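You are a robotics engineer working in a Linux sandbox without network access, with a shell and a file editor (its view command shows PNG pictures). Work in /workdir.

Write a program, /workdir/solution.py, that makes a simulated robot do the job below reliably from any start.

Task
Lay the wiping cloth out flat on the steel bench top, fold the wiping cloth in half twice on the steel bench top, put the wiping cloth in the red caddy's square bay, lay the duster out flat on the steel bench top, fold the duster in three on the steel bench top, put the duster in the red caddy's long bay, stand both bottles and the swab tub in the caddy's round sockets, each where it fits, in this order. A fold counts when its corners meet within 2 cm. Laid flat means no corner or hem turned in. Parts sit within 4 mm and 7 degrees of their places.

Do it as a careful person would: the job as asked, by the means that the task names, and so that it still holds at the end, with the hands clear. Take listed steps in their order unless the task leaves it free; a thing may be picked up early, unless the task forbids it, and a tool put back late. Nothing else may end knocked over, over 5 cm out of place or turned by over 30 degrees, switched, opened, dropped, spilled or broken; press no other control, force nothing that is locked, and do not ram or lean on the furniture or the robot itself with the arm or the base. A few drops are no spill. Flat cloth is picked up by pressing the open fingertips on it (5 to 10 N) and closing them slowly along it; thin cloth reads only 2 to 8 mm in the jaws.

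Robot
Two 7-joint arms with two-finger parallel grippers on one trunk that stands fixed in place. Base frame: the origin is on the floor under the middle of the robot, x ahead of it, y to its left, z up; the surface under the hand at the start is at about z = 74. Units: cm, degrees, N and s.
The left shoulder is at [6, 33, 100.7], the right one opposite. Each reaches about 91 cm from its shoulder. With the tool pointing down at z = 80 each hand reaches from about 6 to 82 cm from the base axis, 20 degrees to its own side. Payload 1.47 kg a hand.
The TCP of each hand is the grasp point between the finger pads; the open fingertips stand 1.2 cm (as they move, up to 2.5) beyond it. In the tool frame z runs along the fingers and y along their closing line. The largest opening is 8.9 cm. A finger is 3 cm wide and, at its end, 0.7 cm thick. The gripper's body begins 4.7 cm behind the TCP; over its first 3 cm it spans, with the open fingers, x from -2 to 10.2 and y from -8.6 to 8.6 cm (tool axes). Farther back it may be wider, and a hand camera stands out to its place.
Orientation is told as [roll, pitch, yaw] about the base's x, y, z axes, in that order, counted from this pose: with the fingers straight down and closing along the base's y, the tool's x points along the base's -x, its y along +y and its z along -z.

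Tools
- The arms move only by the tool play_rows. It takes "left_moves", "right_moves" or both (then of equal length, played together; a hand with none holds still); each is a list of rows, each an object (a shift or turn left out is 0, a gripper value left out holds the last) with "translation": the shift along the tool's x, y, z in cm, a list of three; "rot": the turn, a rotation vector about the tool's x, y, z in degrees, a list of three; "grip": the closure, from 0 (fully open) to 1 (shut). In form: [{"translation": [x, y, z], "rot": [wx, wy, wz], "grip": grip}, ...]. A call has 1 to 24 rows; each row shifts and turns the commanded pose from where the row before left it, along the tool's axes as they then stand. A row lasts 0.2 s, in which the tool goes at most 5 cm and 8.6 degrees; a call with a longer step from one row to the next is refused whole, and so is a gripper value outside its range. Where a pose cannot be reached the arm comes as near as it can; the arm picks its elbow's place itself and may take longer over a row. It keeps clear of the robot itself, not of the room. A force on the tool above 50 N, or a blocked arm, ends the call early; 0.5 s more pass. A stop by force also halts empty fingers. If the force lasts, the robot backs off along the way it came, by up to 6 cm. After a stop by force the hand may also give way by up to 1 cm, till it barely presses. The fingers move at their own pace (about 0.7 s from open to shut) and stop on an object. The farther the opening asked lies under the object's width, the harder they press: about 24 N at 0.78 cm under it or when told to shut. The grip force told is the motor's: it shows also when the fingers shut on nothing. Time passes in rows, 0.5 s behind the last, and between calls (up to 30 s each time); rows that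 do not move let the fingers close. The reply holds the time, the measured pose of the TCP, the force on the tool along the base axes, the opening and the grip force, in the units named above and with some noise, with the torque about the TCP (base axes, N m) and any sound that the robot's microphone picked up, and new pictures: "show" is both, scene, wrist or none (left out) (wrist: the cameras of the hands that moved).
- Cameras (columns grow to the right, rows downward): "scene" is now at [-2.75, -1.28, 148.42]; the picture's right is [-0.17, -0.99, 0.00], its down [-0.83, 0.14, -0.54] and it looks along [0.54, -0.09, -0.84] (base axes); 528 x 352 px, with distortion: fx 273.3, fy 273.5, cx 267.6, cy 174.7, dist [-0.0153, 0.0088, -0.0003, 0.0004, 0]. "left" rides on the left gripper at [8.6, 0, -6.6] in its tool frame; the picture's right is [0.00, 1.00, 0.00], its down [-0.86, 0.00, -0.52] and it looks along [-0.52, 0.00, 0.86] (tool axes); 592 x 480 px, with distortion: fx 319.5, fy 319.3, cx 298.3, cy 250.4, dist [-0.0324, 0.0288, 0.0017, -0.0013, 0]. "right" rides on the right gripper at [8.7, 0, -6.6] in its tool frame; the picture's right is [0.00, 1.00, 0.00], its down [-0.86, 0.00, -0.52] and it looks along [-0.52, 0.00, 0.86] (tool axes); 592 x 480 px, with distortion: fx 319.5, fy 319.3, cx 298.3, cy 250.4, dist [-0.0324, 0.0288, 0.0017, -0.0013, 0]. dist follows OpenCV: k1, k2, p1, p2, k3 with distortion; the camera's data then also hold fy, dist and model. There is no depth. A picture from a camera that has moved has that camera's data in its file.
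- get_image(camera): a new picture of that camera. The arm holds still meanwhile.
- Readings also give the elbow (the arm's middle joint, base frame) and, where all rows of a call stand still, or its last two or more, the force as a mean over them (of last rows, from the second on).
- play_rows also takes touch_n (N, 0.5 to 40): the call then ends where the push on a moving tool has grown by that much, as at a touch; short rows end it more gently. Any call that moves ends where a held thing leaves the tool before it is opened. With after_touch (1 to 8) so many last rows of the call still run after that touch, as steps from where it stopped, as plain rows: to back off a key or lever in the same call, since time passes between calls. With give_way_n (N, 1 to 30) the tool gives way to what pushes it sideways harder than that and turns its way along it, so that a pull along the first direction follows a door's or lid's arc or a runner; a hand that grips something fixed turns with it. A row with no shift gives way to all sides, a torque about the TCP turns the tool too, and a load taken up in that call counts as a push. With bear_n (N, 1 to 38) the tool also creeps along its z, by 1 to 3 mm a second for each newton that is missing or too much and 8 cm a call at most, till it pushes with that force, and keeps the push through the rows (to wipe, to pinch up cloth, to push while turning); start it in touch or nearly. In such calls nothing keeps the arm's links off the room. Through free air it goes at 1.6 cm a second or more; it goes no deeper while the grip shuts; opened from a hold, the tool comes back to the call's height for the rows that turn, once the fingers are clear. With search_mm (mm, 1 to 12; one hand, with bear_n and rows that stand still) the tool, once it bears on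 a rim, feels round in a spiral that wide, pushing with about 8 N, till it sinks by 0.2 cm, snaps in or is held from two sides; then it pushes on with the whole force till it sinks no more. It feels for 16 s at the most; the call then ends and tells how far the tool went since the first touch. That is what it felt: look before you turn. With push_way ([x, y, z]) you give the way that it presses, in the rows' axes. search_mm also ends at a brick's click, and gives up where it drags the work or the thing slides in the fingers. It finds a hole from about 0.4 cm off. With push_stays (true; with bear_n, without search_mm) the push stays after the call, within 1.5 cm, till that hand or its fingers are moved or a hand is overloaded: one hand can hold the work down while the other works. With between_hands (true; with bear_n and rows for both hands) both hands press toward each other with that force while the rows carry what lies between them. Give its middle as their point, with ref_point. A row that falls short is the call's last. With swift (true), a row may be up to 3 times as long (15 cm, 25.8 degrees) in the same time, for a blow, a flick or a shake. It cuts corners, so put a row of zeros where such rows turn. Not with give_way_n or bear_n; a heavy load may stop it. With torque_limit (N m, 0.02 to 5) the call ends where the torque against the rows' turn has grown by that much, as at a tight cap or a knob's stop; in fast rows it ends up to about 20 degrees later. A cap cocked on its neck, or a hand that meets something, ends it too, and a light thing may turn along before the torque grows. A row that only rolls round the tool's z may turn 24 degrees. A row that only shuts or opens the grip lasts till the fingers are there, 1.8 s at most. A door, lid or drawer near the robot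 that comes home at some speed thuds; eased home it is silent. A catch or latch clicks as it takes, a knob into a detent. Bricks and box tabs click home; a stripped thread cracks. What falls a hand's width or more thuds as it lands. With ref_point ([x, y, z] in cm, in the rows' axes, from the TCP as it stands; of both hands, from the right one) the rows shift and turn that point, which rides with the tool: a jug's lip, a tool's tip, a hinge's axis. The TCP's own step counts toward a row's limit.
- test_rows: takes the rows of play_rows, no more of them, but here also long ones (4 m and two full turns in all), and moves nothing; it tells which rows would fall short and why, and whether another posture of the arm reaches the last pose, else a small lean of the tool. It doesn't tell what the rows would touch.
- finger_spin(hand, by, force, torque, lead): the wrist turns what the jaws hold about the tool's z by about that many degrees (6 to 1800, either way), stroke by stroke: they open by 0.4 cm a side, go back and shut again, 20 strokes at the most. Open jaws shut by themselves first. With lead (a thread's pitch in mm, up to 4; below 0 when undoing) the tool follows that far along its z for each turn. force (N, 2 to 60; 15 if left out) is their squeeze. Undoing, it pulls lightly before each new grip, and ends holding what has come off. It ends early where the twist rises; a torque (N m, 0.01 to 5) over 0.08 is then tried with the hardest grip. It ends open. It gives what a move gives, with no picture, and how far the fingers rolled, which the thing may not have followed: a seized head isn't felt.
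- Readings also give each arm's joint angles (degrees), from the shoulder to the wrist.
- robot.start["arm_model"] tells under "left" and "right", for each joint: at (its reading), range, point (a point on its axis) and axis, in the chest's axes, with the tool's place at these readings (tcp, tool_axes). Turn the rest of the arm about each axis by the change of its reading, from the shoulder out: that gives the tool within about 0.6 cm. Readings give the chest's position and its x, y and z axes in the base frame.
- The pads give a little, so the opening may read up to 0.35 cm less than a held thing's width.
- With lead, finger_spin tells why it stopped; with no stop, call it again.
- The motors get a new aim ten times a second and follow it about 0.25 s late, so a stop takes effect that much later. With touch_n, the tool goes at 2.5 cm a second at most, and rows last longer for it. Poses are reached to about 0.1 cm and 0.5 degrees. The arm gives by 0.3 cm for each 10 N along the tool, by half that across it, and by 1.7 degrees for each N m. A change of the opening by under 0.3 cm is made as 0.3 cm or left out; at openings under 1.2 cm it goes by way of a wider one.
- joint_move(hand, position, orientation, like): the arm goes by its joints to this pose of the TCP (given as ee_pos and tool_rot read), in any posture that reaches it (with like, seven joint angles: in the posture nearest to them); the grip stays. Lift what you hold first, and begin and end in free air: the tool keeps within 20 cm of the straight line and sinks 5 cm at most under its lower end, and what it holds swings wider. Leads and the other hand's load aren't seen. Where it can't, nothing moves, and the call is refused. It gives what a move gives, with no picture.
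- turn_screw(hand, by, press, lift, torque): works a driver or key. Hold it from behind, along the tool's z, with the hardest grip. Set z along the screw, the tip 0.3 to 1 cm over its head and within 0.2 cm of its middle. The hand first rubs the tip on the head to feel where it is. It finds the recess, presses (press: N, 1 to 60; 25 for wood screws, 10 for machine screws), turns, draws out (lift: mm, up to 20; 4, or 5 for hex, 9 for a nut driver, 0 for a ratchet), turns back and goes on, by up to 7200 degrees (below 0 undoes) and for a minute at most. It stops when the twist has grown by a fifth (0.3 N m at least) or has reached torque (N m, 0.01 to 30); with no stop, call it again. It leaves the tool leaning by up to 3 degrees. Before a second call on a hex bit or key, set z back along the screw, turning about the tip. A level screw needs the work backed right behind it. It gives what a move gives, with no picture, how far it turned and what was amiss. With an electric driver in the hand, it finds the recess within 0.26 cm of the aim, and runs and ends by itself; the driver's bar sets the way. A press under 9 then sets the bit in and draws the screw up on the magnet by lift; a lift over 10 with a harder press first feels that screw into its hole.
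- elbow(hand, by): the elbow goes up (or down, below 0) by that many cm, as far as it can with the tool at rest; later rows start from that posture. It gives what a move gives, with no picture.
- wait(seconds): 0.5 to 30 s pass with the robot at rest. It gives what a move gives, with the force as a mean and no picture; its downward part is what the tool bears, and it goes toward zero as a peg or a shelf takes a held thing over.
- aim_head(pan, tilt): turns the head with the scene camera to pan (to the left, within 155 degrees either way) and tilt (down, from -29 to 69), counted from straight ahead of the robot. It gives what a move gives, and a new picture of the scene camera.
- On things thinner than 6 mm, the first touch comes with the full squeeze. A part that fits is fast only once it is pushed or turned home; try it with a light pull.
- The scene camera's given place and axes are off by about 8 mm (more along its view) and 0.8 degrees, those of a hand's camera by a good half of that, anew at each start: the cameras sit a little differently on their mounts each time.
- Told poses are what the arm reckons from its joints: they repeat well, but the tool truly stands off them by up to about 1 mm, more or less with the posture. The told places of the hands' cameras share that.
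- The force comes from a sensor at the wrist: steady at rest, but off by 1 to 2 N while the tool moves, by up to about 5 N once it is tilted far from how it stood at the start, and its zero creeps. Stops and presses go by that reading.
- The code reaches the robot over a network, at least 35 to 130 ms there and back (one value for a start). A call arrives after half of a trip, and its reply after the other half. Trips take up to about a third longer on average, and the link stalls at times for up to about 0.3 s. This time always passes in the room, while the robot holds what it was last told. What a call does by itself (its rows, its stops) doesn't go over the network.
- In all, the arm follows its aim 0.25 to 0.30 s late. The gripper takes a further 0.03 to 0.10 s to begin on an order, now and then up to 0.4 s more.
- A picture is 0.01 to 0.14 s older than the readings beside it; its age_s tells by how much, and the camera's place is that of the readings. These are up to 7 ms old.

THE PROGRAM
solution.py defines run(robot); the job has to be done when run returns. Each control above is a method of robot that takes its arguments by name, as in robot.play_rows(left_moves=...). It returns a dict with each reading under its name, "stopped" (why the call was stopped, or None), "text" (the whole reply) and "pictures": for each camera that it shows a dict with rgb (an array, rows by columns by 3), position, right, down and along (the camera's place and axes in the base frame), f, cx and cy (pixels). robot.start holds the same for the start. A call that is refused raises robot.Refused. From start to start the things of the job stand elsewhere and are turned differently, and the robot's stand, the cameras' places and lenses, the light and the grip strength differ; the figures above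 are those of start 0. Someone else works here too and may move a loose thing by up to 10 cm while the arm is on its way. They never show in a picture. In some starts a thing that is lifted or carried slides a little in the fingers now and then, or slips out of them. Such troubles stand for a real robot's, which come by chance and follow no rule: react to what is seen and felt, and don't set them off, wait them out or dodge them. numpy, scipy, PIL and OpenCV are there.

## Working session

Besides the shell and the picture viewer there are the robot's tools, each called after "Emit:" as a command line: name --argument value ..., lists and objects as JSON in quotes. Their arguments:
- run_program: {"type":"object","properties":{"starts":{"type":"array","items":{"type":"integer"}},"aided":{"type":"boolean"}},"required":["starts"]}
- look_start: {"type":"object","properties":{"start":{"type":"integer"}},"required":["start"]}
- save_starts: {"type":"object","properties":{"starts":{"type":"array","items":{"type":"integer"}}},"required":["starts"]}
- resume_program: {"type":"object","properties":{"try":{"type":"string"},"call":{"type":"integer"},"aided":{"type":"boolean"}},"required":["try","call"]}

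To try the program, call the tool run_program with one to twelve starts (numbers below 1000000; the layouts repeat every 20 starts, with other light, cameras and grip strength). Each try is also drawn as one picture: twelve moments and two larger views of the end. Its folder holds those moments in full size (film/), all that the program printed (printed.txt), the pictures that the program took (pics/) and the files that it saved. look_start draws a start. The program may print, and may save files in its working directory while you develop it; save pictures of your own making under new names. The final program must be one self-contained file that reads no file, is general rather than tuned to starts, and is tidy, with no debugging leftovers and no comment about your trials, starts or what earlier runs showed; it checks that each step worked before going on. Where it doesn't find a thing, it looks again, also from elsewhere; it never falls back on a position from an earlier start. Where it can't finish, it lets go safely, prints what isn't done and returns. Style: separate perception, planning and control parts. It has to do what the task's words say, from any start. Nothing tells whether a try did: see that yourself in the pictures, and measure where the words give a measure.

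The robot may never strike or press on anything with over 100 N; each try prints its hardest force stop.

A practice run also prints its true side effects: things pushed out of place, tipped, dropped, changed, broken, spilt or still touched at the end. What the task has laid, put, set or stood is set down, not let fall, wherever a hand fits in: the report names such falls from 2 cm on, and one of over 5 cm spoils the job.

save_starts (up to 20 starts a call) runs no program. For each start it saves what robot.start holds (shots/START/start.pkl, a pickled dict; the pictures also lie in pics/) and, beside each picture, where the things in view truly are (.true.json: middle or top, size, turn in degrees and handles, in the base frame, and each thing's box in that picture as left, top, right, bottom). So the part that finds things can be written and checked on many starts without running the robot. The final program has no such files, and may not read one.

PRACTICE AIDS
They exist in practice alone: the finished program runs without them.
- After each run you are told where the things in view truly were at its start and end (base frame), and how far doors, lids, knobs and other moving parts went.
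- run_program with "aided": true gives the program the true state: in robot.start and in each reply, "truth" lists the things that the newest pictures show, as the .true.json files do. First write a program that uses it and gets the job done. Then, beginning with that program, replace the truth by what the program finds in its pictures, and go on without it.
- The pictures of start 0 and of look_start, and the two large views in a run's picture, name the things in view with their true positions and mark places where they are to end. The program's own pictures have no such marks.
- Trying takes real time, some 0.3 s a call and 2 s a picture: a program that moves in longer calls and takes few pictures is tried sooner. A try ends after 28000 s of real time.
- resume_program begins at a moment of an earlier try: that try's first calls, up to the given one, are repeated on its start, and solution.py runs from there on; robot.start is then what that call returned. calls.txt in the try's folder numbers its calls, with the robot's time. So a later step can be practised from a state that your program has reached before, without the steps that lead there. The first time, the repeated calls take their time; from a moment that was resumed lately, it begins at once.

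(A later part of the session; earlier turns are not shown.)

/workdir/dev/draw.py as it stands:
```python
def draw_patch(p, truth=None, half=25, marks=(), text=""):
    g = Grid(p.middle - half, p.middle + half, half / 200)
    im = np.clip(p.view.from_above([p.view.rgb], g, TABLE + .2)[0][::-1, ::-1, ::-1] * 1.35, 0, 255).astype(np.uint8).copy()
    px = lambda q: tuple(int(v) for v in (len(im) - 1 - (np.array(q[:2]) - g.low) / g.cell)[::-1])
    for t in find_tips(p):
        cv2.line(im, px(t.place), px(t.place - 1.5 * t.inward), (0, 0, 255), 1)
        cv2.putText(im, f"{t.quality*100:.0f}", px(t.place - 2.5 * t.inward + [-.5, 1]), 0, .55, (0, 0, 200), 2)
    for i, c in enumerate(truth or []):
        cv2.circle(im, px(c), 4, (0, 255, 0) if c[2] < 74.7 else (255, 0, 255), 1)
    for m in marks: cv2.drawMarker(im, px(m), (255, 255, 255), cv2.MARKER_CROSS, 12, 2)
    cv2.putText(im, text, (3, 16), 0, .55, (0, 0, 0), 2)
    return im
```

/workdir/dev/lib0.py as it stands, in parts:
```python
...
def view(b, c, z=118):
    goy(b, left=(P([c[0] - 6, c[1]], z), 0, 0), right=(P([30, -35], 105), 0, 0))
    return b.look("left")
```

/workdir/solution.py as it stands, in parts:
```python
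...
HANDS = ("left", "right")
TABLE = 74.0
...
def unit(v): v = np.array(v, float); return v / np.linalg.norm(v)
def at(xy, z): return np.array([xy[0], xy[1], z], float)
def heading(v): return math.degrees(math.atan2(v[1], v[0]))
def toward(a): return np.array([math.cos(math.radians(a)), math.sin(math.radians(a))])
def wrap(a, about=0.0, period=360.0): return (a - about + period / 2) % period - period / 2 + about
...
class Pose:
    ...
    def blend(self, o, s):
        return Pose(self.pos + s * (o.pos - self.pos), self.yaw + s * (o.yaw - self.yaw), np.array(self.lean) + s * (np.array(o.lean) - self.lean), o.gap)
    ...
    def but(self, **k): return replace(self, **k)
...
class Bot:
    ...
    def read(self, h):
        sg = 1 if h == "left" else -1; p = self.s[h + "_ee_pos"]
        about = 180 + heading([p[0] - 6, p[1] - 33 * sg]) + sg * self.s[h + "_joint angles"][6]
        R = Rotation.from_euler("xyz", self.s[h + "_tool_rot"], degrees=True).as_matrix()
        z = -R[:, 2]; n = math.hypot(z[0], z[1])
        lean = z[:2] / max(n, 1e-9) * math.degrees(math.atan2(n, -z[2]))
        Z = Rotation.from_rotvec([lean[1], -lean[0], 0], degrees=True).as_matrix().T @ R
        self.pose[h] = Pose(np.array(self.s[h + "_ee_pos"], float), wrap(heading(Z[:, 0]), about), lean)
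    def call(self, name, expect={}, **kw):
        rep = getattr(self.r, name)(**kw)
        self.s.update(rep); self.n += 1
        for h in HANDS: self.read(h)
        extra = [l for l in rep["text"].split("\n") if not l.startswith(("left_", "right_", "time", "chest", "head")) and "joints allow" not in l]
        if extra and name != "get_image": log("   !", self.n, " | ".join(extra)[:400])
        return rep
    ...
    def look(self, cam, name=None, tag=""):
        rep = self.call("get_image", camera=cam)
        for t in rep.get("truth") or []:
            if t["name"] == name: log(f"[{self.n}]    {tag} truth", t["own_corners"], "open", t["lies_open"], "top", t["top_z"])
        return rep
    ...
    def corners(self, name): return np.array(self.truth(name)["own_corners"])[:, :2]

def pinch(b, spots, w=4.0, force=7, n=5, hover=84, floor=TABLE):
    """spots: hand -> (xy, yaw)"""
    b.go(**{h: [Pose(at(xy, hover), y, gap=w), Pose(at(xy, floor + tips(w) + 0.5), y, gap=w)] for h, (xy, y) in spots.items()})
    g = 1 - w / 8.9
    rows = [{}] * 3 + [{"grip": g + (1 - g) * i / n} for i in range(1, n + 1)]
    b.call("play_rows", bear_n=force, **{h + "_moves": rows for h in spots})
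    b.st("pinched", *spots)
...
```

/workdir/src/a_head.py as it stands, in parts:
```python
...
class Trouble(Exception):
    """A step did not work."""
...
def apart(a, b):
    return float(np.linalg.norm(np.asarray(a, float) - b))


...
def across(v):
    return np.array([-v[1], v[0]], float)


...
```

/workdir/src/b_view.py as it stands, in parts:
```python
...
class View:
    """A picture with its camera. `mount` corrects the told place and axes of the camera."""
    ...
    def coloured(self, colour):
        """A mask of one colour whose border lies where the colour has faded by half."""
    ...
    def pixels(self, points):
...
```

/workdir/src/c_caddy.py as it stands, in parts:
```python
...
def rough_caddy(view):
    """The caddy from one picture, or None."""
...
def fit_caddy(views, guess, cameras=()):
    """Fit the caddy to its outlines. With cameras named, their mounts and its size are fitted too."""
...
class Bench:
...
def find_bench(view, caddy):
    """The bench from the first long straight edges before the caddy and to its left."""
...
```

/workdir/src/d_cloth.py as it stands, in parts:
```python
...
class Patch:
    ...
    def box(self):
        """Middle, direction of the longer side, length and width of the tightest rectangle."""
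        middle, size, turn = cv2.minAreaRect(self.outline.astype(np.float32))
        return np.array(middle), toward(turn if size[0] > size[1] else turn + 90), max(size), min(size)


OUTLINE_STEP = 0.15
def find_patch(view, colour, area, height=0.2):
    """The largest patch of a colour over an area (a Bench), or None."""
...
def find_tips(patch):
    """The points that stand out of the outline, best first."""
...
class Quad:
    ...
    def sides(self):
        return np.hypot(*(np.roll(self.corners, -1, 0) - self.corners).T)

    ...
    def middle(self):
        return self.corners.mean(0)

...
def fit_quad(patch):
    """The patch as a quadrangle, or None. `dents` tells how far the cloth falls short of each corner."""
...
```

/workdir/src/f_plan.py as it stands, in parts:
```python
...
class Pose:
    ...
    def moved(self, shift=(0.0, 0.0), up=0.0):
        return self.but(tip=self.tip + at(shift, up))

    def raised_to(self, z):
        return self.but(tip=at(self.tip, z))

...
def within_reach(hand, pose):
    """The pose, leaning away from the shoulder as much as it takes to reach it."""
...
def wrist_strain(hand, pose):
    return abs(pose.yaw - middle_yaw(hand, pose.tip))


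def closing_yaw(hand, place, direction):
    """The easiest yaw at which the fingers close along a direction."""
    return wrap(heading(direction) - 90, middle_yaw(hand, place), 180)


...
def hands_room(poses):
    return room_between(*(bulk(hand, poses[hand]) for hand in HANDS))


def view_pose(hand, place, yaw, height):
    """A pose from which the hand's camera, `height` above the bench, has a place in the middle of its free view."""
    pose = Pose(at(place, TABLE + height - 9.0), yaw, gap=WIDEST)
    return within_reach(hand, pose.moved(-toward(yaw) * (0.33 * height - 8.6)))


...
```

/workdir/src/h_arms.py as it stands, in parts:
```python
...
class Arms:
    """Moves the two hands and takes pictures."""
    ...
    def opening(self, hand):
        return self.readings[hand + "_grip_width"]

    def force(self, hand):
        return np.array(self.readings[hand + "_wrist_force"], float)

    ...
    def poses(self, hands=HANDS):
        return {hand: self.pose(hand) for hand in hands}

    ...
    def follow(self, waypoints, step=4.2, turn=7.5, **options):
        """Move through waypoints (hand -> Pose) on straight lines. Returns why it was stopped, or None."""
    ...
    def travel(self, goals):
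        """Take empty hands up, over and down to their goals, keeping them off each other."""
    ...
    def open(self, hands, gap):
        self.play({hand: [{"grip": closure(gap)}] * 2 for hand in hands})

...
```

```bash
cd /workdir; cat > src/g_clothplan.py <<'EOF'


@dataclass
class Cloth:
    name: str
    colour: str
    side: float


WIPING_CLOTH = Cloth("wiping cloth", "blue", 29.6)
DUSTER = Cloth("duster", "yellow", 27.4)

CORNER_GAP = 4.0
CORNER_INSET = 3.1
LAY_HEADING = 20.0


def lies_flat(patch, quad, cloth):
    return (quad is not None and patch.area > 0.93 * cloth.side ** 2 and quad.sides.min() > 0.94 * cloth.side
            and quad.dents.max() < 1.5 and quad.waviness < 0.8 and quad.skew < 1.5)


@dataclass
class Spread:
    """One way to spread a cloth: the tips that the hands take and the way in which they then draw it."""
    tips: dict
    way: np.ndarray


def rim_between(patch, a, b):
    steps = abs(a.index - b.index)
    return min(steps, len(patch.outline) - steps) * OUTLINE_STEP


def corner_grips(tips, turns):
    """Poses that pinch these tips, with yaws from which the hands can make their turns."""
    grips = {}
    for hand, tip in tips.items():
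        spot = tip.place + CORNER_INSET * tip.inward
        yaw = closing_yaw(hand, spot, tip.inward)
        choices = [Pose(at(spot, TABLE), yaw + half, gap=CORNER_GAP) for half in (0, -180, 180)]
        grips[hand] = [within_reach(hand, pose) for pose in choices
                       if max(wrist_strain(hand, pose), wrist_strain(hand, pose.but(yaw=pose.yaw + turns[hand]))) < 150]
    options = [dict(zip(tips, poses)) for poses in itertools.product(*grips.values())]
    if len(tips) == 2:
        options = [poses for poses in options if hands_room(poses) > 2.0]

    def awkwardness(poses):
        strain = sum(wrist_strain(hand, pose.but(yaw=pose.yaw + turns[hand] / 2)) for hand, pose in poses.items())
        return strain - (15 * min(hands_room(poses), 8) if len(poses) == 2 else 0)

    return min(options, key=awkwardness, default=None)


def plan_spread(patch, cloth, tips):
    """The grips, the turns of the hands in the air and the way of drawing that promise to open the cloth most."""
    plans = []
    for a, b in itertools.combinations(tips, 2):
        right, left = sorted((a, b), key=lambda tip: tip.place[1])
        span, line = apart(a.place, b.place), unit(left.place - right.place)
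        if span < 13 or line[1] < 0.25 or min(a.quality, b.quality) < 0.4:
            continue
        hem = abs(rim_between(patch, a, b) / cloth.side - 1) < 0.2
        promise = a.quality * b.quality * (0.45 if span > 1.04 * cloth.side else 1.0 if hem else 0.65)
        way = toward(LAY_HEADING) * np.sign((patch.middle - a.place) @ across(line) + 1e-6)
        out = {"left": toward(LAY_HEADING + 90) + way, "right": toward(LAY_HEADING - 90) + way}
        plans.append((promise, {"left": left, "right": right}, way, out))
    for tip in tips:
        plans.append((0.1 * tip.quality, {"left": tip}, toward(-90), {"left": toward(-90)}))
    for promise, chosen, way, out in sorted(plans, key=lambda plan: -plan[0]):
        turns = {hand: wrap(heading(out[hand]) - heading(-tip.inward)) for hand, tip in chosen.items()}
        grips = corner_grips(chosen, turns)
        if grips:
            return chosen, grips, turns, way
    raise Trouble(f"no way to grip the {cloth.name}")


def drawing_path(end, way, hang, drag, low=0.8):
    """Points along which cloth that hangs `hang` below the fingertips is laid down and drawn `drag` further."""
    start = end - way * (hang + drag)
    return [at(start, TABLE + hang + 2.5), at(start + way * 2.5, TABLE + hang - 0.5),
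            at(end - way * 2.0, TABLE + low + 0.8), at(end, TABLE + low)]
EOF
cat > src/j_cloth.py <<'EOF'


# ================================================================ the job

class Workplace:
    """The bench, the caddy and the free part of the bench top."""

    def __init__(self, arms):
        self.arms = arms
        self.bench = self.caddy = self.centre = None

    def survey(self):
        arms = self.arms
        arms.travel({"left": Pose(np.array([32.0, 45.0, 106.0]), 0.0), "right": Pose(np.array([34.0, -45.0, 106.0]), 0.0)})
        scene = arms.look("scene")
        rough = rough_caddy(scene)
        if rough is None:
            raise Trouble("the caddy is not in view")
        bench = find_bench(scene, rough)
        views = []
        for shift, yaw, height in (((0, 4), 70, 36), ((0, 4), 180, 36), ((8, 0), 180, 28), ((0, 2), 290, 36)):
            arms.travel({"right": Pose(at(rough.middle + shift, TABLE + height), yaw, gap=WIDEST)})
            views.append(arms.look("right"))
        arms.travel({"right": Pose(at([30, rough.middle[1] - 5], TABLE + 34), 180)})
        for yaw in (180, 270):
            arms.travel({"left": Pose(at(rough.middle + [2, 30], TABLE + 34), yaw, np.array([0.0, -20.0]), WIDEST)})
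            views.append(arms.look("left"))
        self.caddy, mounts = fit_caddy(views, rough, HANDS)
        arms.mounts.update(mounts)
        dx, dy = self.caddy.middle - rough.middle
        self.bench = Bench(bench.near + dx, bench.far + dx, bench.right + dy, bench.left + dy)
        self.centre = np.array([max(self.bench.near + 22, 44), max(self.caddy.corners()[:, 1].max() + 22, 3)])

    def rest(self):
        """Where the right hand waits."""
        return Pose(at([36, min(self.centre[1] - 32, -25)], TABLE + 24), 180, gap=WIDEST)


class ClothWork:
    def __init__(self, arms, place, cloth):
        self.arms, self.place, self.cloth = arms, place, cloth
        self.whereabouts = None

    def see(self, height=50.0):
        """The whole cloth, seen from above."""
        arms, bench = self.arms, self.place.bench
        for attempt in range(5):
            if self.whereabouts is None:
                patch = find_patch(arms.look("scene"), self.cloth.colour, bench, 1.0)
                self.whereabouts = self.place.centre if patch is None else patch.middle
            arms.travel({"left": view_pose("left", self.whereabouts, (270, 180)[attempt // 2 % 2], height),
                         "right": self.place.rest()})
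            patch = find_patch(arms.look("left"), self.cloth.colour, bench)
            self.whereabouts = None if patch is None else patch.box()[0]
            if patch is not None and patch.whole:
                return patch
            height = min(height + 5, 55)
        raise Trouble(f"the {self.cloth.name} is not in view")

    def approach(self, grips, patch):
        """Bring the hands over their grips. Tells whether the cloth still lies as it was seen."""
        self.arms.travel({hand: pose.raised_to(TABLE + 9) for hand, pose in grips.items()})
        hand = next(iter(grips))
        return lies_as_seen(patch, self.arms.look(hand), self.cloth.colour, grips[hand].xy)

    def park(self, spot):
        arms = self.arms
        for _ in range(4):
            patch = self.see(42)
            if apart(patch.middle, spot) < 8:
                return
            grip = Pose(at(patch.deepest, TABLE), 180, gap=8.0)
            if not self.approach({"left": grip}, patch):
                continue
            arms.pinch({"left": (grip, (0, 0))}, thickness=0.5)
            high = arms.pose("left").raised_to(TABLE + 28)
            arms.follow([{"left": pose} for pose in (high, high.but(tip=at(spot, TABLE + 28)),
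                                                     high.but(tip=at(spot, TABLE + 2.5)))], step=3)
            arms.open(["left"], 7.0)
            self.whereabouts = None
            return

    def lay_flat(self):
        for attempt in range(self.tries):
            patch = self.see()
            quad = fit_quad(patch)
            if lies_flat(patch, quad, self.cloth):
                return quad
            tips, grips, turns, way = plan_spread(patch, self.cloth, find_tips(patch))
            if self.approach(grips, patch):
                self.spread(tips, grips, turns, way)
        raise Trouble(f"the {self.cloth.name} is not flat")

    def spread(self, tips, grips, turns, way):
        """Pinch one or two tips, let the cloth hang from them and draw it out over the bench."""
        arms, centre, side = self.arms, self.place.centre, self.cloth.side
        arms.pinch({hand: (grips[hand], tip.inward * CORNER_GAP / 2) for hand, tip in tips.items()})
        if not all(map(arms.holds_cloth, tips)):
            return self.let_go(tips)
        held = arms.poses(tips)
        yaws = {hand: pose.yaw + turns[hand] for hand, pose in held.items()}
        offsets, hang = {"left": np.zeros(2)}, math.sqrt(2) * side - CORNER_INSET
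        end = centre + [0, 4] + way * hang / 2

        def hands_at(point):
            return {hand: Pose(point + at(offsets[hand], 0), yaws[hand]) for hand in held}

        arms.follow([{hand: pose.moved(up=10) for hand, pose in held.items()}], step=2.5)
        if len(held) == 2:
            line = toward(LAY_HEADING + 90)
            span = apart(held["left"].xy, held["right"].xy)
            offsets = {"left": line * span / 2, "right": -line * span / 2}
            self.turn_over(hands_at(at(centre, TABLE + 20)))
            span = self.tauten(line, math.sqrt(2) * side)
            offsets = {"left": line * span / 2, "right": -line * span / 2}
            hang = side - 2 if span < side else 0.75 * side
            end = centre + way * (hang / 2 - 1)
        path = drawing_path(end, way, hang, 5.0)
        arms.follow([hands_at(at(np.mean([pose.xy for pose in arms.poses(held).values()], axis=0), path[0][2] - 3)),
                     *[hands_at(path[0])] * 4], step=3)
        arms.follow([hands_at(point) for point in path[1:]], step=2.2)
        self.let_go(tips, {hand: toward(heading(tip.inward) + turns[hand]) for hand, tip in tips.items()})
        self.whereabouts = centre if len(held) == 2 else centre + [0, 4]

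    def turn_over(self, goal):
        self.arms.follow([goal], step=3)

    def tauten(self, line, longest):
        """Draw the hands apart until the cloth between them is straight. Returns their distance."""
        arms = self.arms

        def span():
            return apart(arms.pose("left").xy, arms.pose("right").xy)

        def tension():
            return float((arms.force("right") - arms.force("left"))[:2] @ line) / 2

        def widen(by, **options):
            return arms.follow([{hand: arms.pose(hand).moved(line * way * by / 2)
                                 for hand, way in zip(HANDS, (1, -1))}], **options)

        arms.call("wait", seconds=0.5)
        slack = tension()
        while span() < longest - 5 and all(map(arms.holds_cloth, HANDS)):
            widen(min(9.0, longest - 4.5 - span()), step=0.2, touch_n=2.5)
            if tension() - slack > 1.0:
                break
        widen(-0.3)
        return span()

    def let_go(self, hands, inward=None):
        arms = self.arms
        opened = {hand: pose.moved(-inward[hand] * CORNER_GAP / 2 if inward else (0, 0)).but(gap=CORNER_GAP)
                  for hand, pose in arms.poses(hands).items()}
        half = {hand: arms.pose(hand).blend(pose, 0.5).but(gap=CORNER_GAP / 2) for hand, pose in opened.items()}
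        arms.follow([half, opened, opened, {hand: pose.moved(up=8) for hand, pose in opened.items()}], step=2.5)
EOF
cat >> src/d_cloth.py <<'EOF'


def lies_as_seen(patch, view, colour, spot):
    """Whether a close view of a spot agrees with the patch."""
    along = np.roll(patch.outline, -6, 0) - np.roll(patch.outline, 6, 0)
    inward = along[:, ::-1] * [-1, 1] / np.maximum(np.hypot(*along.T), 1e-6)[:, None]
    near = np.hypot(*(patch.outline - spot).T) < 12
    mask, agreed = view.coloured(colour), []
    for depth in (1.3, -2.0):
        places = (patch.outline + depth * inward)[near]
        places = places[(patch.grid.read(patch.inside, places) > 0.8) == (depth > 0)]
        u, v = np.round(view.pixels(np.column_stack([places, np.full(len(places), TABLE + 0.3)]))).astype(int).T
        u, v = np.clip(u, 0, mask.shape[1] - 1), np.clip(v, 0, mask.shape[0] - 1)
        agreed += list(((mask[v, u] > 0) == (depth > 0))[view.clear[v, u]])
    return len(agreed) < 20 or np.mean(agreed) > 0.8
EOF
cat > dev/hooks.py <<'EOF'


# ---- dev hooks
import time as _time, pickle as _pickle, os as _os, traceback as _tb
np.set_printoptions(precision=1, suppress=True, linewidth=200)
_LOG = open("log.txt", "w"); _T0 = _time.time(); _N = [0]; _A = [None]; _os.makedirs("dbg", exist_ok=True)
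def log(*a):
    s = _A[0].readings if _A[0] else {}
    print(f"[{_N[0]}] t={s.get('time', 0):.0f} r={_time.time() - _T0:.0f}", *a, file=_LOG, flush=True)
def truth(name):
    for t in _A[0].readings.get("truth") or []:
        if t["name"] == name: return t
_call = Arms.call
def _logged(self, tool, **k):
    _A[0] = self; rep = _call(self, tool, **k); _N[0] += 1
    for cam, pic in rep.get("pictures", {}).items(): self.last_picture = pic
    extra = [l for l in rep["text"].split("\n") if not l.startswith(("left_", "right_", "time", "chest", "head")) and "joints allow" not in l]
    if extra and tool not in ("get_image", "wait") and "bear_n" not in k: log("   !", " | ".join(extra)[:260])
    elif rep.get("stopped"): log("   ! stopped", rep["stopped"])
    return rep
Arms.call = _logged
def state(tag, hands=HANDS):
    a = _A[0]
    log(tag, *[f"| {h[0]} tip {a.pose(h).tip} yaw {a.pose(h).yaw:.0f} F {a.force(h)} w {a.opening(h)}" for h in hands])
_follow = Arms.follow
def _follow2(self, wp, *a, **k):
    r = _follow(self, wp, *a, **k)
    if r and "touch_n" not in k: state("   follow: " + str(r)[:60] + " goal " + str({h: (p.tip, round(p.yaw)) for h, p in wp[-1].items()}), list(wp[0]))
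    return r
Arms.follow = _follow2
_pinch = Arms.pinch
def _pinch2(self, grips, *a, **k):
    r = _pinch(self, grips, *a, **k); state("pinched", list(grips)); return r
Arms.pinch = _pinch2
_see = ClothWork.see
_LAST = {}
def _see2(self, *a, **k):
    p = _see(self, *a, **k); t = truth(self.cloth.name) or {}; q = fit_quad(p)
    log("SEE", self.cloth.colour, f"area {p.area / self.cloth.side ** 2:.2f}", "open", t.get("lies_open"), "top", t.get("top_z"), t.get("own_corners"),
        f"quad sides {q.sides} dents {q.dents} wav {q.waviness:.1f} skew {q.skew:.1f}" if q else "")
    _pickle.dump(dict(pic=self.arms.last_picture, mount=self.arms.mounts.get("left"), truth=t, colour=self.cloth.colour, bench=vars(self.place.bench)), open(f"dbg/{_N[0]:04d}.pkl", "wb"))
    _LAST.update(p=p, t=t, n=_N[0]); show()
    return p
ClothWork.see = _see2
def show(marks=()):
    p, t = _LAST["p"], _LAST["t"]
    cv2.imwrite(f"dbg/{_LAST['n']:04d}.png", draw_patch(p, t.get("own_corners"), marks=marks, text=f"{_os.getcwd().split('start')[-1]}:{_LAST['n']} {t.get('lies_open')}"))
_approach = ClothWork.approach
def _approach2(self, grips, patch):
    show([g.xy for g in grips.values()]); r = _approach(self, grips, patch)
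    if not r: log("MOVED")
    return r
ClothWork.approach = _approach2
def guarded(f, *a, **k):
    try: return f(*a, **k)
    except Trouble as e: log("TROUBLE", e)
    except Exception: log(_tb.format_exc())
EOF
cat > dev/m1.py <<'EOF'
_taut = ClothWork.tauten
def _t2(self, *a):
    r = _taut(self, *a); state(f"taut {r:.1f}"); return r
ClothWork.tauten = _t2
def main(robot):
    arms = Arms(robot); _A[0] = arms; place = Workplace(arms); place.survey()
    log("caddy", place.caddy, place.bench, place.centre, arms.mounts)
    ClothWork.tries = 6
    ClothWork(arms, place, DUSTER).park(np.array([place.bench.near + 32, place.bench.left - 13]))
    w = ClothWork(arms, place, WIPING_CLOTH)
    q = guarded(w.lay_flat)
    if q is None: w.see()
    log("DONE")
def run(robot): guarded(main, robot)
EOF
cat > dev/build.sh <<'EOF'
#!/bin/bash
cd /workdir; cat src/*.py dev/draw.py dev/hooks.py dev/$1.py > solution.py; python3 -m py_compile solution.py
EOF
cat > dev/sheet.py <<'EOF'
import sys,glob,cv2,numpy as np,re
# sheet.py run [first] [count] [size] [starts]
r=sys.argv[1]; first=int(sys.argv[2]) if len(sys.argv)>2 else 0; n=int(sys.argv[3]) if len(sys.argv)>3 else 8; w=int(sys.argv[4]) if len(sys.argv)>4 else 220
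ds=sorted(glob.glob(f'/workdir/runs/{r}_start*'),key=lambda d:int(d.split('start')[-1]))
if len(sys.argv)>5: ds=[d for d in ds if d.split('start')[-1] in sys.argv[5].split(',')]
rows=[]
for d in ds:
    fs=sorted(glob.glob(d+'/dbg/*.png'))[first:][:n]
    ims=[cv2.resize(cv2.imread(f),(w,w),interpolation=cv2.INTER_AREA) for f in fs]
    rows.append(np.hstack(ims+[np.zeros((w,w,3),np.uint8)]*(n-len(ims))))
if n<=4 and len(rows)>4:
    k=8//n if n>1 else 6
    while len(rows)%k: rows.append(rows[0]*0)
    rows=[np.hstack(rows[i:i+k]) for i in range(0,len(rows),k)]
cv2.imwrite('/workdir/pics/m.png',np.vstack(rows))
EOF
chmod +x dev/build.sh; dev/build.sh m1
```

```text
(no output)
```

Emit:
run_program --starts '[0,1,7]' --aided true

```text
start 0: the program ran to its end; ended at 255 s after 138 calls; force stops 0; side effects: none; picture: runs/021_start0/film.png
truly, at the start (base frame, cm): wiping cloth middle [32.4, 20.4, 75.8], its own corners [[28.6, 28.5, 74.2], [30.3, 18.9, 74.1], [39.1, 6.9, 74.1], [39.1, 27.9, 74.1]], 34% lying open; steel bench top top [56.0, -10.0, 74.0], turned -90.0 degrees; red caddy's square bay top [34.4, -38.0, 74.4], turned -90.0 degrees; duster middle [56.7, 19.1, 75.8], its own corners [[55.7, 29.6, 74.5], [56.5, 20.4, 74.1], [58.2, 7.1, 74.1], [54.9, 22.5, 77.9]], 24% lying open; red caddy's long bay top [40.5, -54.1, 74.4], turned -90.0 degrees; degreaser bottle middle [67.1, -54.5, 79.8], turned -174.0 degrees; swab tub middle [69.4, -25.1, 77.8], turned 173.0 degrees; primer bottle middle [79.9, -36.3, 79.0], turned -106.0 degrees; caddy middle [40.5, -44.5, 75.5], turned -90.0 degrees
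truly, at the end (base frame, cm): wiping cloth middle [45.9, 2.5, 74.2], its own corners [[37.9, -16.4, 74.3], [63.0, -4.7, 74.6], [54.2, 20.3, 74.1], [29.3, 9.3, 75.2]], 96% lying open; steel bench top top [56.0, -10.0, 74.0], turned -90.0 degrees; red caddy's square bay top [34.4, -38.0, 74.4], turned -90.0 degrees; duster middle [51.0, 41.6, 75.9], its own corners [[51.6, 49.4, 75.1], [55.4, 39.3, 74.3], [54.6, 37.5, 74.3], [43.7, 35.9, 76.9]], 21% lying open; red caddy's long bay top [40.5, -54.1, 74.4], turned -90.0 degrees; degreaser bottle middle [67.1, -54.5, 79.8], turned -174.0 degrees; swab tub middle [69.4, -25.1, 77.8], turned 173.0 degrees; primer bottle middle [79.9, -36.3, 79.0], turned -106.0 degrees; caddy middle [40.5, -44.5, 75.5], turned -90.0 degrees

start 1: the program ran to its end; ended at 262 s after 141 calls; force stops 0; side effects: none; picture: runs/021_start1/film.png
truly, at the start (base frame, cm): wiping cloth middle [31.9, 41.5, 75.7], its own corners [[30.4, 50.2, 74.1], [28.0, 41.1, 74.1], [34.7, 30.1, 74.1], [44.9, 46.2, 74.1]], 35% lying open; steel bench top top [56.0, 10.0, 74.0], turned -90.0 degrees; red caddy's square bay top [34.4, -18.0, 74.4], turned -90.0 degrees; duster middle [57.6, 39.7, 76.0], its own corners [[57.4, 48.3, 74.3], [57.0, 40.3, 74.1], [58.4, 28.7, 74.1], [58.3, 43.8, 77.0]], 21% lying open; red caddy's long bay top [40.5, -34.1, 74.4], turned -90.0 degrees; degreaser bottle middle [64.6, -10.3, 79.8], turned -61.0 degrees; swab tub middle [71.3, -32.7, 77.8], turned 142.0 degrees; primer bottle middle [74.4, -11.6, 79.0], turned 49.0 degrees
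truly, at the end (base frame, cm): wiping cloth middle [43.6, 13.3, 74.8], its own corners [[40.1, 12.9, 74.1], [43.1, -4.4, 74.3], [53.7, 15.6, 76.5], [43.6, 29.4, 75.0]], 71% lying open; steel bench top top [56.0, 10.0, 74.0], turned -90.0 degrees; red caddy's square bay top [34.4, -18.0, 74.4], turned -90.0 degrees; duster middle [51.8, 59.3, 76.1], its own corners [[52.7, 66.2, 75.6], [52.3, 58.5, 74.1], [51.8, 56.1, 74.2], [53.0, 60.9, 78.4]], 16% lying open; red caddy's long bay top [40.5, -34.1, 74.4], turned -90.0 degrees; degreaser bottle middle [64.6, -10.3, 79.8], turned -61.0 degrees; swab tub middle [71.3, -32.7, 77.8], turned 142.0 degrees; primer bottle middle [74.4, -11.6, 79.0], turned 49.0 degrees; caddy middle [40.5, -24.5, 75.5], turned -90.0 degrees

start 7: the program ran to its end; ended at 217 s after 127 calls; force stops 0; side effects: none; picture: runs/021_start7/film.png
truly, at the start (base frame, cm): wiping cloth middle [34.1, 28.5, 75.6], its own corners [[30.1, 36.5, 74.1], [30.6, 27.5, 74.1], [38.3, 17.5, 74.1], [44.2, 35.6, 74.1]], 37% lying open; steel bench top top [56.0, 0.0, 74.0], turned -90.0 degrees; red caddy's square bay top [34.4, -28.0, 74.4], turned -90.0 degrees; duster middle [61.0, 33.0, 75.9], its own corners [[59.3, 42.3, 74.4], [61.1, 33.0, 74.1], [60.6, 22.0, 74.1], [61.5, 35.7, 78.7]], 23% lying open; red caddy's long bay top [40.5, -44.1, 74.4], turned -90.0 degrees; degreaser bottle middle [66.4, -20.7, 79.8], turned 78.0 degrees; swab tub middle [63.3, -32.5, 77.8], turned -108.0 degrees; primer bottle middle [61.8, -48.9, 79.0], turned -147.0 degrees; caddy middle [40.5, -34.5, 75.5], turned -90.0 degrees
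truly, at the end (base frame, cm): wiping cloth middle [44.7, 3.8, 74.6], its own corners [[44.7, -10.7, 74.1], [45.7, 9.3, 74.2], [52.5, 21.7, 74.7], [38.6, 5.2, 74.1]], 46% lying open; steel bench top top [56.0, 0.0, 74.0], turned -90.0 degrees; red caddy's square bay top [34.4, -28.0, 74.4], turned -90.0 degrees; duster middle [53.4, 49.9, 76.1], its own corners [[51.7, 58.1, 75.3], [54.6, 49.0, 74.1], [52.7, 46.5, 74.2], [55.3, 51.9, 80.1]], 18% lying open; red caddy's long bay top [40.5, -44.1, 74.4], turned -90.0 degrees; degreaser bottle middle [66.4, -20.7, 79.8], turned 78.0 degrees; swab tub middle [63.3, -32.5, 77.8], turned -108.0 degrees; primer bottle middle [61.8, -48.9, 79.0], turned -147.0 degrees; caddy middle [40.5, -34.5, 75.5], turned -90.0 degrees
```

```bash
cd /workdir; for s in 0 1 7; do echo == $s; cut -c1-230 runs/021_start$s/log.txt | grep -v "caddy Caddy" | head -60; done; python3 dev/sheet.py 021 1 7 240
```

```text
== 0
[24] t=32 r=34 SEE yellow area 0.22 open 0.24 top 81.1 [[55.7, 29.6, 74.5], [56.5, 20.4, 74.1], [58.2, 7.1, 74.1], [54.9, 22.5, 77.9]] 
[32] t=46 r=77 pinched | l tip [57.7 20.  76. ] yaw 180 F [ 0.1 -0.2  0.2] w 0.77
[40] t=60 r=117 SEE blue area 0.33 open 0.34 top 79.9 [[28.6, 28.5, 74.2], [30.3, 18.9, 74.1], [39.1, 6.9, 74.1], [39.1, 27.9, 74.1]] 
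[46] t=72 r=142 pinched | l tip [38.2 22.8 75.3] yaw 174 F [-0.1  0.   0.2] w 0.26 | r tip [38.  10.6 75.1] yaw 191 F [ 0.3 -0.4  0.2] w 0.35
[50] t=79 r=165    ! stopped in row 6 (left hand): the force on the tool changed by as much as was asked (hand on the other arm); the commanded pose now lies on the row's line, as far along as the tool got
[51] t=80 r=168 taut 14.4 | l tip [42.2  9.9 94. ] yaw 158 F [ 1.1  2.4 -0.6] w 0.26 | r tip [46.5 -3.9 94. ] yaw 244 F [-1.  -3.2  0.7] w 0.35
[57] t=95 r=207 SEE blue area 0.88 open 0.88 top 76.6 [[28.0, 13.9, 74.1], [36.9, -14.1, 74.1], [58.0, -0.7, 74.1], [55.5, 18.6, 74.1]] quad sides [29.1 29.7 29.6 24.5] dents [1.1 0.6 1.1 2.9] wav 1.0 skew 0.6
[63] t=107 r=222 pinched | l tip [32.2 10.9 75.4] yaw 56 F [-0.2  0.1 -0.3] w 0.06 | r tip [39.  -9.3 75.3] yaw 155 F [-0.1 -0.8  0. ] w 0.26
[68] t=115 r=231 SEE blue area 0.88 open 0.88 top 76.3 [[28.4, 13.2, 74.2], [37.3, -13.0, 74.1], [58.0, -0.8, 74.1], [54.9, 19.7, 74.1]] quad sides [29.2 29.3 29.2 26.1] dents [1.2 1.2 2.2 3. ] wav 1.1 skew 0.1
[74] t=126 r=246 pinched | l tip [32.8 10.4 75.4] yaw 61 F [ 0.3 -0.4 -0.1] w 0.19
[84] t=149 r=298 SEE blue area 0.41 open 0.42 top 77.5 [[44.0, -16.3, 74.1], [49.5, 5.3, 74.1], [51.6, 21.3, 74.1], [44.9, 4.8, 74.1]] 
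[90] t=160 r=315 pinched | l tip [ 44.6 -11.   75.2] yaw 176 F [ 0.1 -0.3  0. ] w 0.26
[100] t=183 r=371 SEE blue area 0.44 open 0.45 top 76.5 [[44.4, -13.6, 74.1], [49.9, 3.4, 74.1], [54.4, 21.6, 74.3], [46.2, 7.6, 74.1]] 
[108] t=197 r=410 pinched | l tip [44.4 11.4 75.6] yaw 64 F [ 0.3  0.1 -0.4] w 0.35 | r tip [ 44.9 -10.6  75.6] yaw 213 F [ 0.1 -0.6  0. ] w 0.35
[112] t=204 r=432    ! stopped in row 5 (right hand): the force on the tool changed by as much as was asked; the commanded pose now lies on the row's line, as far along as the tool got
[113] t=205 r=435 taut 22.3 | l tip [40.2 13.6 94. ] yaw 65 F [ 2.2 -2.7 -0.3] w 0.32 | r tip [47.8 -7.4 94.1] yaw 155 F [-1.5  2.5 -0.1] w 0.35
[120] t=221 r=475 SEE blue area 0.63 open 0.63 top 77.7 [[32.2, -14.3, 74.1], [52.5, -4.8, 75.1], [37.2, 19.6, 74.6], [30.7, 6.1, 74.1]] 
[126] t=232 r=495 pinched | l tip [36.2 14.3 75.4] yaw 171 F [ 0.5  0.  -0.2] w 0.16 | r tip [47.9 -3.4 75.1] yaw 251 F [ 0.  -0.1  0.2] w 0.26
[130] t=238 r=513    ! stopped in row 8 (left hand): the force on the tool changed by as much as was asked; the commanded pose now lies on the row's line, as far along as the tool got
[131] t=239 r=515 taut 23.1 | l tip [40.2 13.9 93.9] yaw 155 F [ 0.6 -0.7 -0.4] w 0.13 | r tip [48.  -7.8 94. ] yaw 245 F [-0.3  0.7  0. ] w 0.26
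[134] t=249 r=541 TROUBLE the wiping cloth is not flat
[138] t=255 r=547 SEE blue area 0.96 open 0.96 top 75.4 [[37.9, -16.4, 74.3], [63.0, -4.7, 74.6], [54.2, 20.3, 74.1], [29.3, 9.3, 75.2]] quad sides [28.2 29.4 30.3 29.5] dents [1.5 0.3 2.  1.9] wav 0.6 skew 1.9
[138] t=255 r=547 DONE
== 1
[24] t=29 r=34 SEE yellow area 0.19 open 0.21 top 80.3 [[57.4, 48.3, 74.3], [57.0, 40.3, 74.1], [58.4, 28.7, 74.1], [58.3, 43.8, 77.0]] 
[31] t=42 r=77 pinched | l tip [57.9 40.  76. ] yaw 180 F [ 0.1  0.  -0.3] w 1.04
[39] t=56 r=119 SEE blue area 0.35 open 0.35 top 79.8 [[30.4, 50.2, 74.1], [28.0, 41.1, 74.1], [34.7, 30.1, 74.1], [44.9, 46.2, 74.1]] 
[45] t=65 r=135 pinched | l tip [41.4 42.4 75.2] yaw 315 F [-0.1  0.3 -0.2] w 0.24
[54] t=86 r=184 SEE blue area 0.62 open 0.63 top 79.7 [[44.9, 12.4, 74.1], [43.6, 30.9, 74.1], [30.2, 19.5, 74.1], [44.4, -5.1, 74.1]] 
[60] t=97 r=202 pinched | l tip [35.2 17.2 75.5] yaw 66 F [0.1 0.3 0.1] w 0.2
[70] t=120 r=254 SEE blue area 0.46 open 0.47 top 76.9 [[48.8, 34.0, 74.7], [46.9, 16.9, 74.1], [48.6, -4.3, 75.1], [45.4, 13.3, 74.3]] 
[77] t=132 r=280 pinched | l tip [48.  28.6 75.6] yaw 169 F [0.1 0.1 0.1] w 0.2 | r tip [47.3 -0.6 75.7] yaw 170 F [ 0.1  0.5 -0.3] w 0.28
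[81] t=141 r=302    ! stopped in row 13 (right hand): the force on the tool changed by as much as was asked; the commanded pose now lies on the row's line, as far along as the tool got
[82] t=142 r=305 taut 33.1 | l tip [38.4 29.2 94.1] yaw 155 F [ 0.6 -1.5  0.2] w 0.2 | r tip [49.7 -1.9 93.9] yaw 245 F [-0.4  2.1  0.2] w 0.28
[89] t=156 r=338 SEE blue area 0.53 open 0.54 top 76.7 [[49.2, 28.0, 74.1], [35.5, 9.2, 74.7], [61.0, 2.5, 75.0], [44.8, 11.5, 74.8]] 
[95] t=167 r=361 pinched | l tip [40.4 10.9 75.4] yaw 112 F [0.  0.2 0.5] w 0.24 | r tip [58.1  1.4 75.2] yaw 223 F [0.  0.2 0.2] w 0.28
[99] t=176 r=389    ! stopped in row 14 (right hand): the force on the tool changed by as much as was asked; the commanded pose now lies on the row's line, as far along as the tool got
[100] t=177 r=392 taut 24.3 | l tip [39.9 25.  94. ] yaw 65 F [ 0.5 -0.8  0. ] w 0.24 | r tip [48.1  2.2 94. ] yaw 155 F [-0.1  1.3  0. ] w 0.28
[107] t=193 r=430 SEE blue area 0.90 open 0.89 top 75.9 [[51.2, 29.7, 74.1], [24.7, 21.5, 74.4], [37.0, -3.3, 74.1], [55.5, 3.4, 74.1]] quad sides [29.1 24.  29.9 30.7] dents [2.4 0.  2.1 0.7] wav 0.6 skew 2.6
[114] t=205 r=453 pinched | l tip [48.6 25.  75.5] yaw 149 F [ 0.4 -0.1  0.2] w 0.2 | r tip [37.5 -0.8 75.7] yaw 149 F [0.1 0.4 0.5] w 0.48
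[118] t=214 r=478    ! stopped in row 12 (right hand): the force on the tool changed by as much as was asked; the commanded pose now lies on the row's line, as far along as the tool got
[119] t=215 r=480 taut 31.6 | l tip [38.6 28.5 94. ] yaw 155 F [ 0.8 -1.5  0.4] w 0.2 | r tip [49.5 -1.1 94. ] yaw 245 F [-0.2  1.9 -0.1] w 0.43
[126] t=229 r=511 SEE blue area 0.51 open 0.52 top 76.7 [[49.9, 27.2, 74.3], [36.6, 8.7, 74.5], [59.6, 3.1, 74.7], [44.7, 11.0, 74.3]] 
[132] t=240 r=527 pinched | l tip [41.8 10.1 75.5] yaw 107 F [0.3 0.1 0.3] w 0.24
[137] t=256 r=568 TROUBLE the wiping cloth is not flat
[141] t=261 r=573 SEE blue area 0.72 open 0.71 top 77.5 [[40.1, 12.9, 74.1], [43.1, -4.4, 74.3], [53.7, 15.6, 76.5], [43.6, 29.4, 75.0]] quad sides [31.9 20.8 34.1 23.7] dents [3.9 3.7 2.7 5.6] wav 1.7 skew 2.1
[141] t=261 r=573 DONE
== 7
[24] t=27 r=33 SEE yellow area 0.21 open 0.23 top 80.5 [[59.3, 42.3, 74.4], [61.1, 33.0, 74.1], [60.6, 22.0, 74.1], [61.5, 35.7, 78.7]] 
[32] t=40 r=82 pinched | l tip [61.1 33.3 76.4] yaw 180 F [0.7 0.4 0.1] w 0.88
[40] t=53 r=126 SEE blue area 0.37 open 0.37 top 78.8 [[30.1, 36.5, 74.1], [30.6, 27.5, 74.1], [38.3, 17.5, 74.1], [44.2, 35.6, 74.1]] 
[46] t=64 r=146 pinched | l tip [42.2 30.9 75.3] yaw 158 F [0.3 0.1 0.2] w 0.24 | r tip [37.6 19.9 75.2] yaw 180 F [-0.2  0.1 -0.2] w 0.31
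[50] t=70 r=165    ! stopped in row 5 (left hand): the force on the tool changed by as much as was asked (hand on the other arm); the commanded pose now lies on the row's line, as far along as the tool got
[51] t=71 r=167 taut 13.9 | l tip [42.3 10.6 93.9] yaw 159 F [ 0.2  2.9 -0.5] w 0.24 | r tip [46.6 -2.6 93.8] yaw 245 F [-0.3 -2.3  0.2] w 0.27
[53] t=79 r=191    follow: a hand fell short goal {'left': (array([53.7, 14.7, 74.8]), 155), 'right': (array([58.4,  1.7, 74.8]), 245)} | l tip [54.4 14.9 75.4] yaw 155 F [ 5.6 14.8 -8.6] w 0.24 | r tip [58.4  0.  74.3] yaw 244 F 
[54] t=81 r=195    follow: a hand fell short goal {'left': (array([55.2, 16.7, 83.4]), 155), 'right': (array([60.2, -0.8, 82.3]), 244)} | l tip [55.  15.3 84.1] yaw 152 F [ 0.1 -0.2  0.1] w 3.94 | r tip [59.9  0.4 81.6] yaw 245 F 
[57] t=86 r=201 SEE blue area 0.90 open 0.9 top 76.5 [[28.1, 15.7, 74.4], [35.2, -13.0, 74.1], [61.1, -0.8, 74.1], [56.3, 19.3, 74.2]] quad sides [29.8 30.1 29.2 24.7] dents [1.  0.4 1.1 1.1] wav 0.5 skew 0.7
[63] t=96 r=216 pinched | l tip [32.1 12.7 75.4] yaw 56 F [-0.2  0.6  0.2] w 0.0 | r tip [37.7 -8.5 75.4] yaw 153 F [-0.2  0.1 -0.1] w 0.24
[68] t=105 r=226 SEE blue area 0.90 open 0.89 top 76.0 [[29.3, 15.1, 74.3], [35.6, -11.6, 74.1], [61.3, -1.6, 74.1], [56.2, 19.7, 74.2]] quad sides [29.6 29.9 29.  26.1] dents [1.  1.6 2.3 1.4] wav 1.0 skew 0.4
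[74] t=115 r=240 pinched | l tip [33.3 11.8 75.5] yaw 52 F [-0.2 -0.2 -0.4] w 0.14
[76] t=117 r=247    ! stopped in row 1 (left hand): the held thing left the tool; the commanded pose is now the measured one
[76] t=117 r=247    follow: stopped in row 1 (left hand): the held thing left the tool;  goal {'left': (array([ 44. ,  32.2, 115.3]), 180)} | l tip [33.2 11.7 85.7] yaw 53 F [ 0.2  0.4 -0.2] w 0.0
[83] t=134 r=260 SEE blue area 0.86 open 0.86 top 77.2 [[30.1, 18.0, 74.1], [33.7, -9.4, 74.1], [61.6, -3.3, 74.1], [51.8, 21.9, 74.2]] quad sides [26.5 30.4 29.2 25.3] dents [0.  1.9 2.  0.8] wav 1.2 skew 0.8
[89] t=143 r=274 pinched | l tip [56.9 -1.6 75.3] yaw 241 F [ 0.  -0.1  0.3] w 0.0
[94] t=150 r=283 SEE blue area 0.85 open 0.85 top 77.1 [[29.8, 18.0, 74.1], [33.8, -9.5, 74.1], [60.6, -2.1, 74.1], [51.8, 21.9, 74.2]] quad sides [26.6 29.5 28.4 26.2] dents [0.  1.9 2.8 1. ] wav 1.2 skew 0.2
[100] t=161 r=299 pinched | l tip [32.6 13.7 75.6] yaw 33 F [-0.2 -0.1  0.2] w 0.2
[110] t=184 r=357 SEE blue area 0.41 open 0.42 top 76.8 [[42.5, -8.9, 74.1], [43.8, 10.1, 74.2], [53.3, 22.8, 74.6], [40.5, 6.8, 74.1]] 
[117] t=195 r=383 pinched | l tip [43.4 -8.3 75.7] yaw 162 F [ 0.  -0.2  0.1] w 1.05
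[123] t=212 r=428 TROUBLE the wiping cloth is not flat
[127] t=217 r=434 SEE blue area 0.45 open 0.46 top 76.5 [[44.7, -10.7, 74.1], [45.7, 9.3, 74.2], [52.5, 21.7, 74.7], [38.6, 5.2, 74.1]] 
[127] t=217 r=434 DONE
```

View /workdir/pics/m.png

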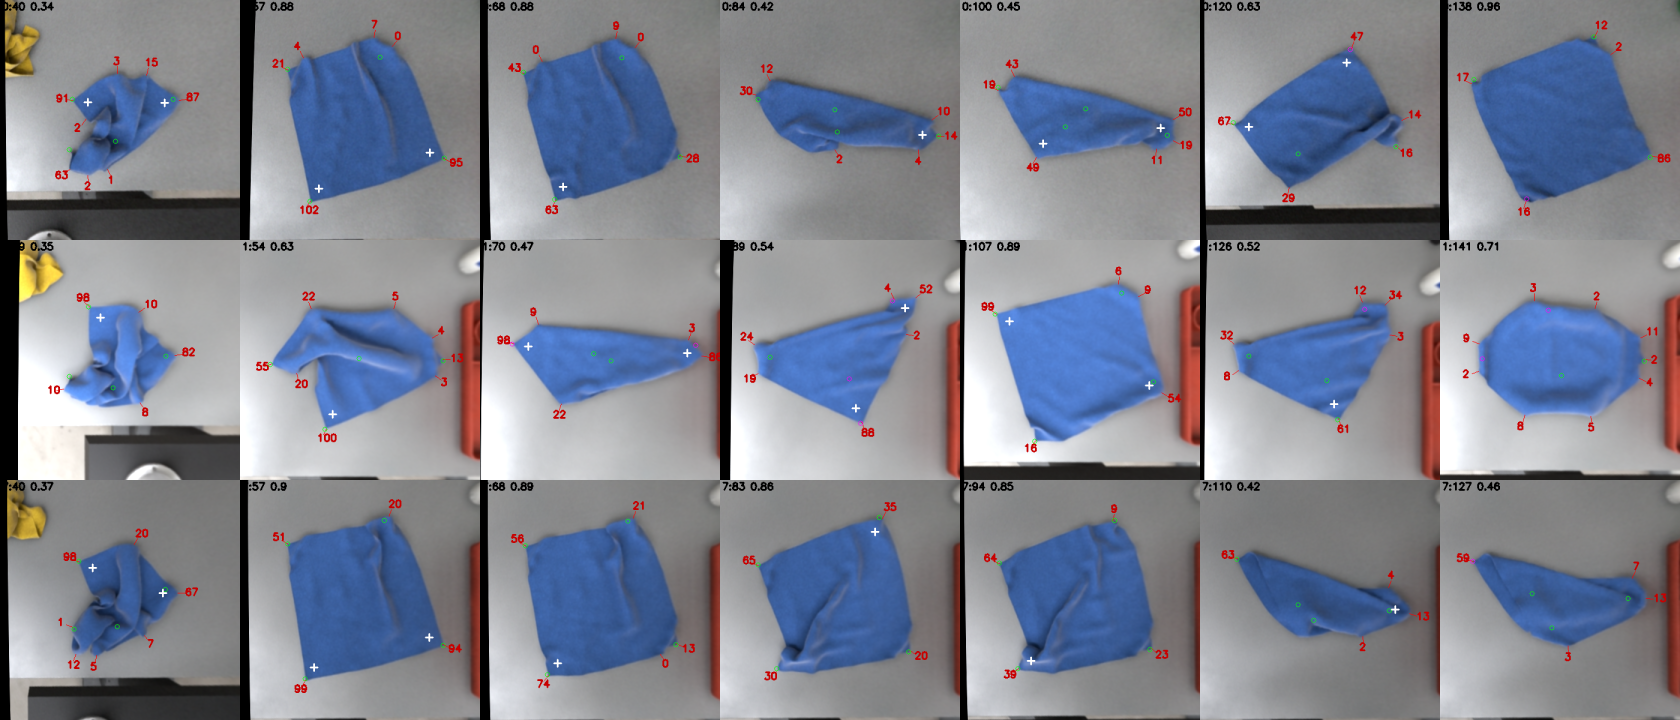

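```bash
cd /workdir; cat > dev/off.py <<'EOF'
import sys,pickle,numpy as np,cv2,time,json,glob
sys.path.insert(0,'/workdir/dev'); from mont import mont
exec(''.join(open(f).read() for f in sorted(glob.glob('/workdir/src/*.py'))))
exec(open('/workdir/dev/draw.py').read())
np.set_printoptions(precision=1,suppress=True,linewidth=200)
def load(f):
    d=pickle.load(open(f,'rb')); v=View(d['pic'],d.get('cam','left'),d['mount']); return find_patch(v,d['colour'],Bench(**d['bench'])),d['truth']
EOF
cat > dev/t.py <<'EOF'
exec(open('dev/off.py').read())
p,t=load('runs/021_start1/dbg/0039.pkl'); T=find_tips(p); l,r=T[0],T[1]; print(l,r)
for a in (0,180,-180):
  for b in (0,180,-180):
    P={h:within_reach(h,Pose(at(x.place+3.1*x.inward,74),closing_yaw(h,x.place,x.inward)+k,gap=4)) for h,x,k in (('left',l,a),('right',r,b))}
    if max(wrist_strain(*i) for i in P.items())<170: print([(round(q.yaw),q.lean,round(wrist_strain(h,q))) for h,q in P.items()],hands_room(P))
EOF
python3 dev/t.py; head -1 runs/021_start*/log.txt | cut -c1-500
```

```text
Tip(place=array([44.9, 45.9]), inward=array([-0.7, -0.7]), index=290, quality=np.float64(0.9763844961057235)) Tip(place=array([34.7, 28.1]), inward=array([-0.2,  1. ]), index=133, quality=np.float64(0.817790385416941))
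[(135, array([0., 0.]), 61), (192, array([0., 0.]), 54)] -0.8849853613699032
[(135, array([0., 0.]), 61), (372, array([0., 0.]), 126)] -0.8849853613699032
[(315, array([0., 0.]), 119), (192, array([0., 0.]), 54)] -0.8849853613699032
[(315, array([0., 0.]), 119), (372, array([0., 0.]), 126)] -0.8849853613699032
==> runs/021_start0/log.txt <==
[21] t=28 r=30 caddy Caddy(middle=array([ 40.5, -44.5]), turn=0.36012681623215675, half=array([15.8, 16.2])) Bench(near=np.float64(19.83058731404396), far=np.float64(89.83058731404395), right=np.float64(-73.16054249663439), left=np.float64(54.839457503365615)) [44  3] {'left': array([ 0.2,  0.4,  0.1,  0. ,  0.4, -0.5]), 'right': array([-0.6,  0.5, -0. , -0. ,  0.4, -0.2])}

==> runs/021_start1/log.txt <==
[21] t=25 r=28 caddy Caddy(middle=array([ 40.6, -24.6]), turn=0.03081687914378981, half=array([15.8, 16.2])) Bench(near=np.float64(20.230553706668623), far=np.float64(90.23055370666862), right=np.float64(-55.25879537074212), left=np.float64(72.74120462925788)) [44.  13.7] {'left': array([-0.5,  0.1,  0.2, -0. , -0.1,  0.5]), 'right': array([ 0.7, -0.2,  0.4, -0.5,  0.1,  0. ])}

==> runs/021_start7/log.txt <==
[21] t=24 r=29 caddy Caddy(middle=array([ 40.5, -34.6]), turn=0.18122655482655545, half=array([15.9, 16.3])) Bench(near=np.float64(21.15784546502826), far=np.float64(91.15784546502826), right=np.float64(-64.89807081219976), left=np.float64(63.101929187800245)) [44.   3.8] {'left': array([-0.2,  0.5, -0.2,  0.4,  0.2, -0.7]), 'right': array([-0.2, -0.1, -0.1,  0.5, -0.2, -0.3])}
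```

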